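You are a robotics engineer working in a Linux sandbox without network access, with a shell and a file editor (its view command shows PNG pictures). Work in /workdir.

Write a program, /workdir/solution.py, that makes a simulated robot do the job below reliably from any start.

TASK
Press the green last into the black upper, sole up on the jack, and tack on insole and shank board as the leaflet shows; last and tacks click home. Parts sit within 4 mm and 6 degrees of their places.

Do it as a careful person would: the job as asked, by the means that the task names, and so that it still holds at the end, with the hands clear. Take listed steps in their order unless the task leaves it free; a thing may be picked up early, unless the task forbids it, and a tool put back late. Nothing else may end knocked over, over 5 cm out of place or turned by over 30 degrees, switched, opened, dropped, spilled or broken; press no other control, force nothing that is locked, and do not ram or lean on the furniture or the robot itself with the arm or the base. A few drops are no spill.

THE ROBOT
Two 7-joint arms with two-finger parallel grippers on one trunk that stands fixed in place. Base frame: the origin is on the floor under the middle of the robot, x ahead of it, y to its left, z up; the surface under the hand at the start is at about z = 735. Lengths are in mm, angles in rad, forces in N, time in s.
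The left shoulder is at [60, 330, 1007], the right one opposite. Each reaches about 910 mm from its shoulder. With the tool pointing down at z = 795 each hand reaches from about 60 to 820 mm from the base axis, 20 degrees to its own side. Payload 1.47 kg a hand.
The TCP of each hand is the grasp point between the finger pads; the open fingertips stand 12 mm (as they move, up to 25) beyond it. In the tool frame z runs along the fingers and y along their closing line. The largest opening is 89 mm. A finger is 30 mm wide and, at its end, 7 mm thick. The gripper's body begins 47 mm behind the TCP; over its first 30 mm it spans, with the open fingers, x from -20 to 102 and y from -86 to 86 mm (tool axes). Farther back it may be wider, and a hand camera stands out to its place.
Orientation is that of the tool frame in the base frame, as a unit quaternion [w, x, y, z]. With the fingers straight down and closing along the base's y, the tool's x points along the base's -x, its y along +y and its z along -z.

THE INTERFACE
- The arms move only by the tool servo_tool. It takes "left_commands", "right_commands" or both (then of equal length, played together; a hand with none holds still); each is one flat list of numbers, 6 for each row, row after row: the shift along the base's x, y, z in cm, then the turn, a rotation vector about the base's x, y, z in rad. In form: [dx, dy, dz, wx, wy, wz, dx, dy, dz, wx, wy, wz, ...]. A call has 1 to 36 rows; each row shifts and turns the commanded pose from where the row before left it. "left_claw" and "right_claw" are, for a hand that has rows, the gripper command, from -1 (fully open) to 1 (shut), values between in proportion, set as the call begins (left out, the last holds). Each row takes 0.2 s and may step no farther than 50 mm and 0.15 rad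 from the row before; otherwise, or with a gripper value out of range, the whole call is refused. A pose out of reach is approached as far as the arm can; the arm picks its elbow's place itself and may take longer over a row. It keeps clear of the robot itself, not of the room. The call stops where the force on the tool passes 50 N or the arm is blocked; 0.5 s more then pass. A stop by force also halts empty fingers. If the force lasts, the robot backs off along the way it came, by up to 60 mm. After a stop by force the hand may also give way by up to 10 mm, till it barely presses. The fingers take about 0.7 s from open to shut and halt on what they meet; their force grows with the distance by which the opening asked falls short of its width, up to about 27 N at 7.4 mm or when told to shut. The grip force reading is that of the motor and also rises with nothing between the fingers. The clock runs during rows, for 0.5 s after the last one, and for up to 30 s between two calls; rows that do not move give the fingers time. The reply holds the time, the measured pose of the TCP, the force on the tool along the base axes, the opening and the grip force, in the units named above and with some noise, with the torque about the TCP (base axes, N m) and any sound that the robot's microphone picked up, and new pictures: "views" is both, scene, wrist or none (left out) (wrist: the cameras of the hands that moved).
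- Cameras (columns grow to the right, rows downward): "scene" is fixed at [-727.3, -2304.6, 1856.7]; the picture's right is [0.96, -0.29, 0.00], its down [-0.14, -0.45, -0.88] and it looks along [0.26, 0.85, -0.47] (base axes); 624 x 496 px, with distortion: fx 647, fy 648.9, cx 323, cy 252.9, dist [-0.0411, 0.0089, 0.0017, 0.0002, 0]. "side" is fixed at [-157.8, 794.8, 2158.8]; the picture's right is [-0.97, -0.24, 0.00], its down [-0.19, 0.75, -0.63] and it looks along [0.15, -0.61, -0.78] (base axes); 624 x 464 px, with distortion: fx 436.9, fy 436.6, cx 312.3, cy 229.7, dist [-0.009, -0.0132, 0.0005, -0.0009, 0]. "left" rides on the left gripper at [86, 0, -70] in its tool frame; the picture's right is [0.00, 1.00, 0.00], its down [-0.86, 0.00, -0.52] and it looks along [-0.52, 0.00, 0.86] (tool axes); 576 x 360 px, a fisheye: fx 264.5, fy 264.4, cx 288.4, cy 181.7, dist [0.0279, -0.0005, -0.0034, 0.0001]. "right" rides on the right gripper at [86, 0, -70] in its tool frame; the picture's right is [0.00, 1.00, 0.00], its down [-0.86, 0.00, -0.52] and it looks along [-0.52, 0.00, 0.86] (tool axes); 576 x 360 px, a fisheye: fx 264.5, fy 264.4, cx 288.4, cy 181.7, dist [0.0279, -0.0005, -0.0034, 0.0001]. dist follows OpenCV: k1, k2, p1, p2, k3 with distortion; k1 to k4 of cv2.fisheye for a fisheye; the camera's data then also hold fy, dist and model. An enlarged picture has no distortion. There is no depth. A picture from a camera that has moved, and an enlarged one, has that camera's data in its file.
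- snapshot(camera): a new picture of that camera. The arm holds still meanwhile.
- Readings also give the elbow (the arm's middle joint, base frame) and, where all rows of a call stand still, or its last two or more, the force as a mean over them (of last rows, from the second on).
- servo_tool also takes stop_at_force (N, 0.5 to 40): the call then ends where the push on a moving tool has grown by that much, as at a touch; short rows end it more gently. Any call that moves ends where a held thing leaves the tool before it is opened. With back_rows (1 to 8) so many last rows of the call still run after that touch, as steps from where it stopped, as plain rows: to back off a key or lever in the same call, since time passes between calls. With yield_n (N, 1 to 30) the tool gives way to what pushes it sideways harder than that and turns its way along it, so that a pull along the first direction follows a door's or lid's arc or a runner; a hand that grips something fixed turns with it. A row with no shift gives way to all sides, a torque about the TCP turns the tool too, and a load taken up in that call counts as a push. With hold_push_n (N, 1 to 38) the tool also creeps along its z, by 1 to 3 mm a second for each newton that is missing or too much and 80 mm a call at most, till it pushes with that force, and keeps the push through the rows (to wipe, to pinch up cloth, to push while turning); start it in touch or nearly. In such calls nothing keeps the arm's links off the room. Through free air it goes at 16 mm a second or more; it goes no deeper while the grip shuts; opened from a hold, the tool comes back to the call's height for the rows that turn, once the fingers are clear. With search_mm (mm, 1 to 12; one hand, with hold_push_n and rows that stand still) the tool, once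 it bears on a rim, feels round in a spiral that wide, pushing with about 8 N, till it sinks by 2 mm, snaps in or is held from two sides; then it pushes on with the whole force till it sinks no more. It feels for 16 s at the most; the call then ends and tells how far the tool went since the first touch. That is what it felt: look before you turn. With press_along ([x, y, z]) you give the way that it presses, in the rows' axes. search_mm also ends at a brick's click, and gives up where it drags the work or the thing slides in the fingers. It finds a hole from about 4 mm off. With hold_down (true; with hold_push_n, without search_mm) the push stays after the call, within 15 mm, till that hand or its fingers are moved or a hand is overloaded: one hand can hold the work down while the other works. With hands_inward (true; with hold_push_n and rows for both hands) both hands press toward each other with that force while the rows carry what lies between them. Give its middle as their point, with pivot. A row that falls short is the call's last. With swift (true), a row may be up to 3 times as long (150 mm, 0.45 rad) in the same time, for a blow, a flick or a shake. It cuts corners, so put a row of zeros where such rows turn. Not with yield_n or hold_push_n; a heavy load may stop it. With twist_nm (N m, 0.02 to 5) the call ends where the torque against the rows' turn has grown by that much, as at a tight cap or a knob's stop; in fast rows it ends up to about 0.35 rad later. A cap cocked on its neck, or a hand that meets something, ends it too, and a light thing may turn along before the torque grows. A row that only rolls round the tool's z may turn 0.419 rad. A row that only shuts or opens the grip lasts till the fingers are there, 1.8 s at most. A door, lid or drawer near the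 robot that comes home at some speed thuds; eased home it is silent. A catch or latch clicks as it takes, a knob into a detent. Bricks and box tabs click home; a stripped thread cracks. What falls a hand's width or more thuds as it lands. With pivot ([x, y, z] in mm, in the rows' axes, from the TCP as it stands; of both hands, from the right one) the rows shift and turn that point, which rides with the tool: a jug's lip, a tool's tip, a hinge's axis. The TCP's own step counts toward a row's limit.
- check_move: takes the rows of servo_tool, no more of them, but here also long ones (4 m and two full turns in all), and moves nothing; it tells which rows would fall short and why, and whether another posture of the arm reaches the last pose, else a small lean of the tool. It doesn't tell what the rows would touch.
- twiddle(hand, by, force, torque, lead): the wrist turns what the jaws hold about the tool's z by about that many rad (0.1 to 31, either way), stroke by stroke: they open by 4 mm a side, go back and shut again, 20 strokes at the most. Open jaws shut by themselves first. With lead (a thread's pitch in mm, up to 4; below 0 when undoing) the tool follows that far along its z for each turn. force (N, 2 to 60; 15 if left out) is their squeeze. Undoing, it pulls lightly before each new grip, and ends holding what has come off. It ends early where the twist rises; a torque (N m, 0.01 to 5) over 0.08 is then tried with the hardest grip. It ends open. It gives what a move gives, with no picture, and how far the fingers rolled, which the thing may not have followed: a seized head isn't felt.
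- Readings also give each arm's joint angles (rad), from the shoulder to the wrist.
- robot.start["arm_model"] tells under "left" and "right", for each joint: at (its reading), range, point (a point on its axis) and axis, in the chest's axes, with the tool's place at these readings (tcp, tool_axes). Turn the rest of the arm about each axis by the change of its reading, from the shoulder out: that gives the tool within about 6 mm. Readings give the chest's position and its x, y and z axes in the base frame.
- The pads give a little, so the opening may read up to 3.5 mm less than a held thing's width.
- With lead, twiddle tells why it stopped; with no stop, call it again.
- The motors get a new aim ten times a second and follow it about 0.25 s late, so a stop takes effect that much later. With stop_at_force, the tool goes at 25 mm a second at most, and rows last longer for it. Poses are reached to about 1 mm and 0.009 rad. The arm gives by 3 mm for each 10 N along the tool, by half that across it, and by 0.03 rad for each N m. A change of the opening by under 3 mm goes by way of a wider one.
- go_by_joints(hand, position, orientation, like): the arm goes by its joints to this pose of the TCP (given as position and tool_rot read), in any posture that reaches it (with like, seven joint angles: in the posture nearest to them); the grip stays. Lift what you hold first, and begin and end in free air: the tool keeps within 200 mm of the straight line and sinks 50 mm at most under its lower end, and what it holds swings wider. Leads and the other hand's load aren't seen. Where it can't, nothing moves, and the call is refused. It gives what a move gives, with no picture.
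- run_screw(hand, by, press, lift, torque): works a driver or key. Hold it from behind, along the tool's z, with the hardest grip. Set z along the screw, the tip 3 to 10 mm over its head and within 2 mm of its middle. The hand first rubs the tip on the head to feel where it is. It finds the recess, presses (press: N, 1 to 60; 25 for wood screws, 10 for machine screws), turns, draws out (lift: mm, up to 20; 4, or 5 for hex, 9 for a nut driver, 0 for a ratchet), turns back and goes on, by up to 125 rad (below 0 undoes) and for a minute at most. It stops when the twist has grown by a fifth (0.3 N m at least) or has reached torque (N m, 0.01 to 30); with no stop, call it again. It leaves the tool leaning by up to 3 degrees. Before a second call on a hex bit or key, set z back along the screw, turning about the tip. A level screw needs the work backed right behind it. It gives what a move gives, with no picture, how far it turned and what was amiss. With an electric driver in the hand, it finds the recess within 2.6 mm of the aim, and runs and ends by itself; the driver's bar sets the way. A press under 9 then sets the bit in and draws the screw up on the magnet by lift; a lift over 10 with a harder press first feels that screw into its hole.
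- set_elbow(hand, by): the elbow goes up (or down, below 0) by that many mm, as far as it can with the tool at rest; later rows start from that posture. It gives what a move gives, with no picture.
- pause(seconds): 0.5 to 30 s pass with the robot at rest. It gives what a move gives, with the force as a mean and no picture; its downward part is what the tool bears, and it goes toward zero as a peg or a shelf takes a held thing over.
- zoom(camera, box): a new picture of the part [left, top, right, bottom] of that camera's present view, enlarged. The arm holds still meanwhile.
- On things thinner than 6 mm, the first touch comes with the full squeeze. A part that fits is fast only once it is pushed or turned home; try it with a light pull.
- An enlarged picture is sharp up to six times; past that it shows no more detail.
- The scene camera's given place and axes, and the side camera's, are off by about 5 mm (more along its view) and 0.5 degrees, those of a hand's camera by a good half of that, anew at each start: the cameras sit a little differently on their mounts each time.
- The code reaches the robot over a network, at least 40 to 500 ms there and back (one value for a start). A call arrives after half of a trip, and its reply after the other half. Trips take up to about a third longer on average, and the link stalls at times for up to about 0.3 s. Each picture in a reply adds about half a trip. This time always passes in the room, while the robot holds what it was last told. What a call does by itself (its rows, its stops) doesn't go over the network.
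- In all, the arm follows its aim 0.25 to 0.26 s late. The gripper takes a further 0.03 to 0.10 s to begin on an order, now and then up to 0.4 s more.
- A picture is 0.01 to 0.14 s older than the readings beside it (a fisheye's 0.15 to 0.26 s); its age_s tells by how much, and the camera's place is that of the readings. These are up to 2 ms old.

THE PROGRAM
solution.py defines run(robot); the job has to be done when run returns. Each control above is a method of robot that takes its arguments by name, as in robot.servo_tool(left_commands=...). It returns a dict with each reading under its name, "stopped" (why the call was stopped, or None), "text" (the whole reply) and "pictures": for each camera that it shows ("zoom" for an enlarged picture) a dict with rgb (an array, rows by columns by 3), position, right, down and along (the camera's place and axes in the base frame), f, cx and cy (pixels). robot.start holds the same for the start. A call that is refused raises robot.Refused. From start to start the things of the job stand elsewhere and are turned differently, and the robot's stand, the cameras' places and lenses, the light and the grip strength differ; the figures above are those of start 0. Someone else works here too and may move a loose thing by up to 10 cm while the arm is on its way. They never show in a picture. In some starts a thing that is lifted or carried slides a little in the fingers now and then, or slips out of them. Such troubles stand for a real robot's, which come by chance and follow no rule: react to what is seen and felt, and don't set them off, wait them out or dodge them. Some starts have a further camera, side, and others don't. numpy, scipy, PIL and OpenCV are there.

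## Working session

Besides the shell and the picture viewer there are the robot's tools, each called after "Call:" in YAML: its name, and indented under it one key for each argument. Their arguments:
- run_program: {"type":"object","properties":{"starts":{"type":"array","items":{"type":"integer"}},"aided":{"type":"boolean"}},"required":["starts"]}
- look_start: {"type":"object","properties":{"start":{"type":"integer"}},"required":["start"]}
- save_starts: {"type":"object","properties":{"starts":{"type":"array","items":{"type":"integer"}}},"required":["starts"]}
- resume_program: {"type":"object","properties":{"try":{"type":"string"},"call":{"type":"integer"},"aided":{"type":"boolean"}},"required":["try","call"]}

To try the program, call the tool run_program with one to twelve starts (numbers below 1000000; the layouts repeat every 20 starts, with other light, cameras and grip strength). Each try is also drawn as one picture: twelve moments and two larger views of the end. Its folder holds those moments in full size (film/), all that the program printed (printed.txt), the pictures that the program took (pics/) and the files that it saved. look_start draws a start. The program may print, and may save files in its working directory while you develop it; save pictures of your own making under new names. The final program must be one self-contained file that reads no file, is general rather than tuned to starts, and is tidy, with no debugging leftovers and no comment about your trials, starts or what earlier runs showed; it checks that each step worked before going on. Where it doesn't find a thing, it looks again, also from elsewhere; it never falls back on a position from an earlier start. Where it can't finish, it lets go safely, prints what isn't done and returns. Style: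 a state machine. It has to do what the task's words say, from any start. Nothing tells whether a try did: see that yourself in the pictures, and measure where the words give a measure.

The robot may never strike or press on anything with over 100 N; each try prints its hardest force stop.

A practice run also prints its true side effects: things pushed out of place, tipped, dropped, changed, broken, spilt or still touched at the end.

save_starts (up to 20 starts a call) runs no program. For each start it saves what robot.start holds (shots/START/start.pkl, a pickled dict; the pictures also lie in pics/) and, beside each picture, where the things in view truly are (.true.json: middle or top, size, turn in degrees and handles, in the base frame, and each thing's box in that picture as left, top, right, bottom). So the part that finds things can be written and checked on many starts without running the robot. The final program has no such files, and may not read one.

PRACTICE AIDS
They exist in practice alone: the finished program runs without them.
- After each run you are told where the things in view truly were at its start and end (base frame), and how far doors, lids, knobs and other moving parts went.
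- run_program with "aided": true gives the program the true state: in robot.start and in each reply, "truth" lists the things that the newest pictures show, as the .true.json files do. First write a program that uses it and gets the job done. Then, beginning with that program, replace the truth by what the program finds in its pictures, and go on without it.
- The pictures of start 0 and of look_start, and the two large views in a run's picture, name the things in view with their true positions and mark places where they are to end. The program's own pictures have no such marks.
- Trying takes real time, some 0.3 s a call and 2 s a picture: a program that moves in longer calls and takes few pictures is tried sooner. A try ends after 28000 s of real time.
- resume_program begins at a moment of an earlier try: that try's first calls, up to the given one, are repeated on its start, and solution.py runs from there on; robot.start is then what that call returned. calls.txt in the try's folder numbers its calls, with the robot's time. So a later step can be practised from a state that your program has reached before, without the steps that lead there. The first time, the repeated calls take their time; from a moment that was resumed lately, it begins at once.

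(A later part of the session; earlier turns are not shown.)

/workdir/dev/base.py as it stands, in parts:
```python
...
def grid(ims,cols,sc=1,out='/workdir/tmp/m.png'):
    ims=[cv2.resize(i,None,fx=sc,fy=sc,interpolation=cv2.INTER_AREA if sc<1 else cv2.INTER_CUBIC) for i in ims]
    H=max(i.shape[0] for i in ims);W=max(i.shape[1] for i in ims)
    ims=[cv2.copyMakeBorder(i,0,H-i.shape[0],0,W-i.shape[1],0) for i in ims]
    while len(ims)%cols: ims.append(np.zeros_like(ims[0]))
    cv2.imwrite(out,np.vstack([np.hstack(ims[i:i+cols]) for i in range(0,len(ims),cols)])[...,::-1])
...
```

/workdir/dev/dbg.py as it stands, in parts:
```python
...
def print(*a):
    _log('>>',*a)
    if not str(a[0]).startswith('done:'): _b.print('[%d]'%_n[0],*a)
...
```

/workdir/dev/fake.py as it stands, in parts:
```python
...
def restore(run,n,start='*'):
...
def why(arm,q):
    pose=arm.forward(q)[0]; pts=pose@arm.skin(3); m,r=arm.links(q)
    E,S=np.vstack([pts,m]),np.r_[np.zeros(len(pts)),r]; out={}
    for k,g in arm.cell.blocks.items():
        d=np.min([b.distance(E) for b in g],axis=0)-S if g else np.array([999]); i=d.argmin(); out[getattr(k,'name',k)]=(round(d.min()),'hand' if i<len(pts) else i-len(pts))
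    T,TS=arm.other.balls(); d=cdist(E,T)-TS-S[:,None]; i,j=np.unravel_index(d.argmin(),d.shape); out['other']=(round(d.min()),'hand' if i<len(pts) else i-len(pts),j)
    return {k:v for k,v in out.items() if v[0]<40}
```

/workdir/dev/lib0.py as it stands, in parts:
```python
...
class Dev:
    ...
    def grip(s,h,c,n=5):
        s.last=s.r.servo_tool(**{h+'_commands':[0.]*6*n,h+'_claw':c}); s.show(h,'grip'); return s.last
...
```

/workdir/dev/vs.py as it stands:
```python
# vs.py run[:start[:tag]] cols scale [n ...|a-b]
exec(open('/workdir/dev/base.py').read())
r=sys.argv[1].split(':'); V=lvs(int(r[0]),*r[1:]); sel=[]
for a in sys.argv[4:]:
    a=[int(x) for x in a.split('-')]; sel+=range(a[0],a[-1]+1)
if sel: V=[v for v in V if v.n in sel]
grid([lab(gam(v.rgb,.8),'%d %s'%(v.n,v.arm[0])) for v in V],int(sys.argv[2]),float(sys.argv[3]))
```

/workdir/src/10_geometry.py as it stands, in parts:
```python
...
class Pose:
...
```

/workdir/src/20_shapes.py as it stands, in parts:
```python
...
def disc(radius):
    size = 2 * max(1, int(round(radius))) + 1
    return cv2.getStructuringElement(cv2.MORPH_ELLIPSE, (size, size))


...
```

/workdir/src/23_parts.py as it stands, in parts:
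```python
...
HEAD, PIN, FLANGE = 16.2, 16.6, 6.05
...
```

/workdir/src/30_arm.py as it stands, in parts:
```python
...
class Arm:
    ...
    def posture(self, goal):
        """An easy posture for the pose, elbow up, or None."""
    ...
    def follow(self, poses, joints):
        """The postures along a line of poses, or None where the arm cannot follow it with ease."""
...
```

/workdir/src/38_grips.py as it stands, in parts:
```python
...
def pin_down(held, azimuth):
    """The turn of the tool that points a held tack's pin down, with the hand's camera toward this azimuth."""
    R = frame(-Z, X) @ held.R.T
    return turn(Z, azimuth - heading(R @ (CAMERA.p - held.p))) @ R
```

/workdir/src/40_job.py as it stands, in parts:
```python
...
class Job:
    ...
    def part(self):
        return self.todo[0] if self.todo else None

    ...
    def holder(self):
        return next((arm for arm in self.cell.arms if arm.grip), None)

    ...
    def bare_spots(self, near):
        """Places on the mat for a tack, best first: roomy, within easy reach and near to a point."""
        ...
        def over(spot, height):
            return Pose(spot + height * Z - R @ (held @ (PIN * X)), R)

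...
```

```bash
cd /workdir && grep -B22 -A3 "MOVE_TACK: the left" runs/036_start100/log.txt | cut -c1-170; echo; grep -B14 -A30 "cannot get over" runs/036_start45/log.txt | cut -c1-170; echo; grep -B7 "lies 2.9" runs/036_start112/log.txt | cut -c1-170;  grep -B5 "done: last" runs/036_start112/log.txt | cut -c1-170; grep -B4 -A12 "met something" runs/036_start95/log.txt | grep -v "fit_shape 0.[1-3]" | cut -c1-170; python dev/vs.py 36:31 4 0.45 415-420 450-455
```

```text
443 t933 FIND_TACK waist tack
   [451] fit_tack head [ 756.2 -181.6  741.5] az -165 el -1
451 t946 PICK_TACK waist tack
   [458] touch [ 766.1 -178.9  760.3]
   [460] take right [ 765.2 -178.9  760.1] gap 12.3 asked 0.0
462 t967 DRIVE_TACK waist tack
   [463] carried in 1 calls [-0.4, 1.2, 1.2, 1.4, 0.8, 0.7, -2.1] room 56
   [469] fit_held_tack tip [661.3 104.2 872.7] in tool [-34.5   0.1  19.1] askew 1.7
   [469] triangulate [660.5 106.3 866. ]
   [475] fit_held_tack tip [660.1 106.3 872.2] in tool [-34.4   0.   19.3] askew 1.6
   [475] triangulate [660.4 106.2 865.9]
   [476] touch [661.   87.4 885.5] heard: snap
479 t995 PRESS_TACK waist tack
>> done: waist tack
480 t996 FIND_TACK heel tack
   [489] fit_tack head [472.3 198.8 741.7] az 130 el 1
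489 t1018 PICK_TACK heel tack
   [495] touch [472.3 199.  760.1]
   [497] take left [472.1 199.  761.3] gap 11.8 asked 0.0
499 t1039 MOVE_TACK heel tack
   [501] carried in 2 calls [0.0, 0.0, 0.2, 2.3, -0.0, 0.8, -2.2] room 77
   [502] stopped in row 1 (left hand): the held thing left the tool; the commanded pose is now the measured one heard: thud
>> MOVE_TACK: the left arm did not get where it should (stopped in row 1 (left hand): the held thing left the tool; the commanded pose is now the measured one)
502 t1050 RECOVER heel tack
503 t1052 FIND_TACK heel tack
525 t1086 FIND_TACK heel tack

523 t1224 DRIVE_TACK heel tack
   [525] carried in 2 calls [-0.0, 0.2, -0.3, 2.5, 1.3, 1.7, -2.7] room 56
   [531] fit_held_tack tip [415.5 154.9 873.8] in tool [-34.7  -0.3  20.9] askew 0.2
   [531] triangulate [414.1 155.3 865.3]
   [537] fit_held_tack tip [415.  155.2 871.8] in tool [-34.7  -0.9  20.5] askew 0.4
   [537] triangulate [414.2 155.2 865.4]
   [538] touch [414.6 175.5 884.3] heard: snap
541 t1261 PRESS_TACK heel tack
>> done: heel tack
542 t1262 FIND_TACK toe tack
   [550] fit_tack head [ 459.8 -149.   764.7] az -180 el -90
550 t1281 PICK_TACK toe tack
   [558] take right [ 458.9 -149.3  783.9] gap 11.9 asked 0.0
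560 t1300 DRIVE_TACK toe tack
>> DRIVE_TACK: the hand cannot get over the hole
560 t1300 RECOVER toe tack
561 t1302 MOVE_TACK toe tack
   [562] carried in 1 calls [0.2, -0.4, 0.3, 2.5, 0.2, 1.1, 0.4] room 141
   [564] touch [ 346.6 -149.3  778.6]
567 t1315 FIND_TACK toe tack
   [578] fit_tack head [ 376.2 -122.9  741.7] az -121 el 1
578 t1333 PICK_TACK toe tack
   [585] touch [ 373.5 -127.1  773.5]
>> PICK_TACK: the fingers met something on their way to the tack
586 t1355 RECOVER toe tack
588 t1359 FIND_TACK toe tack
610 t1400 FIND_TACK toe tack
   [617] fit_tack head [ 376.3 -123.   741.4] az -121 el -0
617 t1413 PICK_TACK toe tack
   [626] take right [ 373.2 -127.1  760.5] gap 12.3 asked 0.0
628 t1437 MOVE_TACK toe tack
   [630] carried in 2 calls [0.1, 0.3, 0.3, 1.9, -0.1, 0.9, -2.7] room 95
   [632] touch [ 564.  -138.7  760.2]
635 t1461 FIND_TACK toe tack
   [644] fit_tack head [ 567.  -138.3  741.2] az 180 el -2
644 t1484 PICK_TACK toe tack
   [653] touch [ 576.9 -139.1  760.5]
   [655] take right [ 576.9 -139.   760.4] gap 12.3 asked 0.0
657 t1513 DRIVE_TACK toe tack
   [658] carried in 1 calls [-0.3, 1.0, 1.1, 1.7, 1.2, 0.6, -2.4] room 55
   [664] fit_held_tack tip [585.1 154.7 869.3] in tool [-34.4   0.3  17.9] askew 3.8
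   [664] triangulate [584.6 155.3 861.6]
   [670] fit_held_tack tip [585.4 155.7 867.3] in tool [-34.5   0.4  17.9] askew 3.9
   [670] triangulate [584.8 155.3 861.6]
   [671] touch [585.2 138.5 881.8] heard: snap

   truth punched insole [421.0, -92.0, 750.0] 0.0 0
238 t499 LAY_SHEET insole
   [245] fit_holes n5 [411.3  52.1 878.9] r[ 0.2  0.  -2.4] miss [0.1 0.1 0.1 0.5 0. ]
   [253] fit_holes n4 [411.1  56.2 866.7] r[0.2 0.1 0.3] miss [0.2 0.  0.4 0. ]
256 t514 CHECK_SHEET insole
   [263] fit_holes n6 [411.3  53.5 862.4] r[0.1 0.1 0.3] miss [0.1 0.2 0.2 0.2 0.1 0.2]
   truth punched insole [412.0, 53.0, 861.0] 0.0 0
>> CHECK_SHEET: the insole lies 2.9 mm off
   [207] touch [383.6  58.3 879.7]
   truth tack-holed last [412.0, 54.0, 935.0] 0.0 1
209 t447 PRESS_LAST last
   [213] touch [364.   56.7 883.4] heard: snap
   [221] fit_holes n6 [410.9  56.  859.9] r[0.1 0.  0.5] miss [0.  0.2 0.1 0.2 0.  0. ]
>> done: last
   [105] fit_shape 0.90 mid [521.5 190.7 771.5] [521.1 190.  734.8] r[ 0.2 -0.5  3.7]
   [108] fit_shape 0.90 mid [522.1 190.8 771.7] [521.6 190.1 735. ] r[ 0.1 -0.4  3.1]
   [109] touch [484.1 185.  808.4]
   truth moulded upper [523.0, 190.0, 773.0] 4.0 180
>> PICK_SHOE: the fingers met something on their way to the upper
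109 t245 RECOVER upper
111 t248 CHECK_JACK upper
   truth moulded upper [528.0, 219.0, 773.0] 5.0 180
117 t256 PICK_SHOE upper
   [148] fit_shape 0.87 mid [526.8 220.  772.3] [526.2 218.9 735.5] r[-0.3 -0.3  5. ]
   [148] fit_shape 0.42 mid [524.9 223.5 748.2] [531.3 212.5 782.7] r[19.1 10.6  6.2]
   [148] fit_shape 0.86 mid [526.8 220.  772.2] [526.3 218.9 735.5] r[-0.4 -0.3  5. ]
```

View /workdir/tmp/m.png

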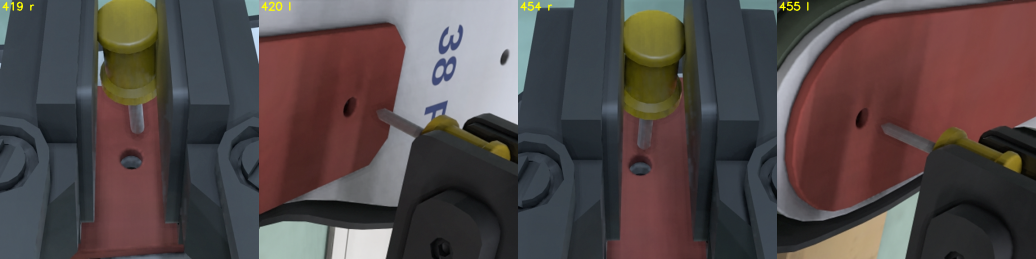

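```bash
cd /workdir && cat dev/sheets.py | head -20; python - <<'E'
import glob,re,numpy as np
np.set_printoptions(precision=1,suppress=True,linewidth=200)
for part in('insole','shank board'):
    R=[]
    for f in sorted(glob.glob('/workdir/runs/03[26]_*/log.txt')+glob.glob('/workdir/runs/027_*/log.txt')):
        L=open(f).read().split('\n')
        for i,l in enumerate(L):
            if l.endswith('CHECK_SHEET '+part):
                g=lambda s:[float(x) for x in re.findall(r'-?\d+\.\d*',s.split('miss')[0])]
                a=[x for x in L[i-4:i] if 'fit_holes' in x]; b=[x for x in L[i:i+5] if 'fit_holes' in x]
                if a and b and len(g(b[0]))==6: R.append(np.array(g(b[0]))-g(a[-1]))
    R=np.array(R); print(part,len(R)); print('dx',np.sort(R[:,0])); print('dy',np.sort(R[:,1])); print('dz',R[np.argsort(R[:,1]),2]); print('yaw',np.sort(R[:,5]))
E
cat > tmp/t.py <<'E'
exec(open('/workdir/dev/fake.py').read())
job=restore(36,560,45); arm=job.holder; held=arm.grip.held; hole=job.seat@job.part.hole
for az in range(-180,180,20):
    R=pin_down(held,az); over=lambda h:Pose(hole+h*Z-R@(held@(PIN*X)),R); q=arm.posture(over(50))
    print(az,None if q is None else (why(arm,q),bool(arm.follow([over(-PIN)],q))))
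job=restore(36,499,100); P=job.plan
print('front',np.percentile(P.points[P.mat][:,0],[0,.5,1,2,5]))
print([s[:2].round() for s in itertools.islice(job.bare_spots(job.holder.grip.source.p),8)])
ims=[]
for s in(100,45,112,114,31,47):
    n=sorted(int(f[-8:-4]) for f in glob.glob('runs/036_start%d/s0*.bin'%s))[3]; j=restore(36,n,s)
    m=j.plan.mat; o=cv2.morphologyEx(np.uint8(m),cv2.MORPH_OPEN,disc(2))>0
    print(s,j.jack.p.round(),np.percentile(j.plan.points[m][:,0],[0,.5,1,2,5]),np.percentile(j.plan.points[o][:,0],[0,1,2]))
    ims.append(np.dstack([np.uint8(m[::-1,::-1])*255]*3))
grid(ims,3,1)
E
python tmp/t.py; grep -A12 "MOVE_TACK clearing" runs/036_start100/log.txt | head -14 | cut -c1-150
```

```text
import sys,glob,re,numpy as np
np.set_printoptions(precision=1,suppress=True,linewidth=200)
for d in sorted(glob.glob('/workdir/runs/%03d_start*'%int(sys.argv[1])),key=lambda s:int(s.split('start')[1])):
    st=None; fits={}
    for l in open(d+'/log.txt'):
        m=re.match(r'\d+ t\d+ (\w+) (.*)',l)
        if m: st=(m[1],m[2].strip())
        m=re.search(r'fit_holes n\d+ \[(.*?)\] r\[(.*?)\]',l)
        if m: fits[st]=np.array((m[1]+' '+m[2]).split(),float)
    if ('PRESS_LAST','last') not in fits: continue
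    def H(f,xs): return np.array([[f[0]+x,f[1]+x*np.radians(f[5])] for x in xs])
    s=fits['PRESS_LAST','last']; o=d.split('start')[1]
    for p,xs in(('insole',(0,-95,75)),('shank board',(0,-95))):
        for k in('LAY_SHEET','CHECK_SHEET'):
            if (k,p) in fits:
                e=H(fits[k,p],xs)-H(s,xs); o+=' | %s dx %4.1f dy %s'%(k[0],e[0,0],e[:,1])
    print(o)
insole 35
dx [-1.1 -0.7 -0.4 -0.4 -0.4 -0.3 -0.3 -0.3 -0.3 -0.3 -0.3 -0.2 -0.2 -0.2 -0.2 -0.1 -0.1 -0.1 -0.1  0.   0.   0.1  0.1  0.1  0.1  0.2  0.2  0.2  0.2  0.2  0.2  0.5  0.6  0.7  0.8]
dy [-2.7 -1.7 -0.8 -0.8 -0.7 -0.6 -0.5 -0.4 -0.3 -0.3 -0.2 -0.2 -0.1 -0.1 -0.1  0.   0.   0.   0.   0.1  0.1  0.2  0.2  0.2  0.3  0.3  0.4  0.4  0.6  0.8  0.8  0.9  1.3  1.4  1.7]
dz [-4.3 -4.  -4.1 -3.5 -4.5 -4.4 -4.4 -4.5 -3.8 -5.4 -4.2 -4.4 -4.4 -3.3 -3.6 -4.3 -4.3 -4.7 -4.5 -4.5 -5.2 -5.3 -5.  -4.2 -4.4 -4.4 -3.8 -4.3 -4.5 -3.2 -4.4 -4.4 -4.  -3.4 -4. ]
yaw [-0.4 -0.4 -0.4 -0.3 -0.3 -0.2 -0.2 -0.2 -0.2 -0.1 -0.1 -0.1 -0.1 -0.1  0.   0.   0.   0.   0.   0.   0.   0.   0.   0.   0.   0.1  0.1  0.1  0.1  0.2  0.2  0.3  0.3  0.4  0.7]
shank board 33
dx [-1.5 -0.8 -0.7 -0.6 -0.6 -0.5 -0.5 -0.4 -0.4 -0.3 -0.3 -0.3 -0.3 -0.3 -0.2 -0.2 -0.2 -0.2 -0.1 -0.1 -0.1 -0.1  0.   0.   0.   0.1  0.1  0.1  0.1  0.1  0.2  0.2  0.4]
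dy [-0.6 -0.6 -0.6 -0.5 -0.3 -0.3 -0.3 -0.2 -0.2 -0.1 -0.1 -0.1 -0.1  0.   0.   0.   0.   0.1  0.1  0.1  0.1  0.1  0.1  0.2  0.2  0.3  0.3  0.3  0.4  0.5  0.5  0.6  0.7]
dz [-5.2 -4.4 -4.4 -4.6 -5.1 -4.6 -4.6 -4.2 -3.8 -4.6 -3.7 -4.1 -4.1 -4.8 -4.6 -4.8 -4.5 -6.  -4.5 -4.5 -4.5 -4.3 -3.9 -3.8 -4.  -5.  -5.  -4.4 -4.4 -4.4 -4.9 -5.5 -4.5]
yaw [-0.7 -0.6 -0.5 -0.4 -0.4 -0.4 -0.4 -0.2 -0.2 -0.2 -0.2 -0.2 -0.1 -0.1 -0.1  0.   0.   0.   0.   0.   0.1  0.1  0.1  0.1  0.1  0.1  0.1  0.1  0.3  0.3  0.3  0.4  0.4]
-180 None
-160 None
-140 None
-120 None
-100 None
-80 None
-60 None
-40 None
-20 None
0 None
20 None
40 None
60 None
80 None
100 None
120 None
140 None
160 None
front [440. 440. 440. 444. 456.]
[array([524., 212.]), array([500., 252.]), array([480., 268.]), array([524., 240.]), array([508., 276.]), array([548., 220.]), array([532., 264.]), array([488., 292.])]
100 [654. 105. 735.] [440. 440. 440. 444. 452.] [440. 440. 444.]
45 [504. 154. 735.] [288. 292. 292. 296. 304.] [288. 292. 296.]
112 [404.  55. 735.] [236. 240. 244. 256. 276.] [236. 248. 260.]
114 [455.   5. 735.] [244. 244. 248. 256. 268.] [244. 248. 256.]
31 [554.   5. 735.] [340. 344. 344. 348. 356.] [340. 344. 348.]
47 [456. 205. 735.] [240. 244. 248. 252. 264.] [240. 248. 252.]
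89 t198 MOVE_TACK clearing of the jack
   [91] carried in 2 calls [0.3, -0.0, 0.0, 2.3, 0.0, 0.8, 2.6] room 93
   [93] touch [466.6 205.  760.2]
96 t218 FIND_TACK clearing of the jack
>> done: clearing of the jack
96 t218 PICK_SHOE upper
   [105] fit_shape 0.24 mid [588.  467.2 605.7] [590.7 484.1 573.1] r[   6.    39.8 -172.3]
   [105] fit_shape 0.23 mid [592.1 471.8 616. ] [584.3 477.2 580.5] r[10.  10.9  1.3]
   [105] fit_shape 0.19 mid [584.9 468.4 777.5] [585.  471.4 740.8] r[  -1.5    5.4 -176.5]
   [114] fit_shape 0.16 mid [593.  475.4 614.8] [585.2 478.3 578.9] r[ 5.8 10.9  1.5]
   [114] fit_shape 0.28 mid [590.  467.9 608.1] [593.6 485.4 576. ] r[   8.7   40.8 -170.4]
   [114] fit_shape 0.15 mid [579.1 466.3 774.9] [580.7 469.1 738.2] r[   2.2    4.5 -173.8]
   [124] fit_shape 0.81 mid [682.4 230.2 768.8] [682.8 229.6 732.1] r[ 0.2 -1.9  1.9]
```

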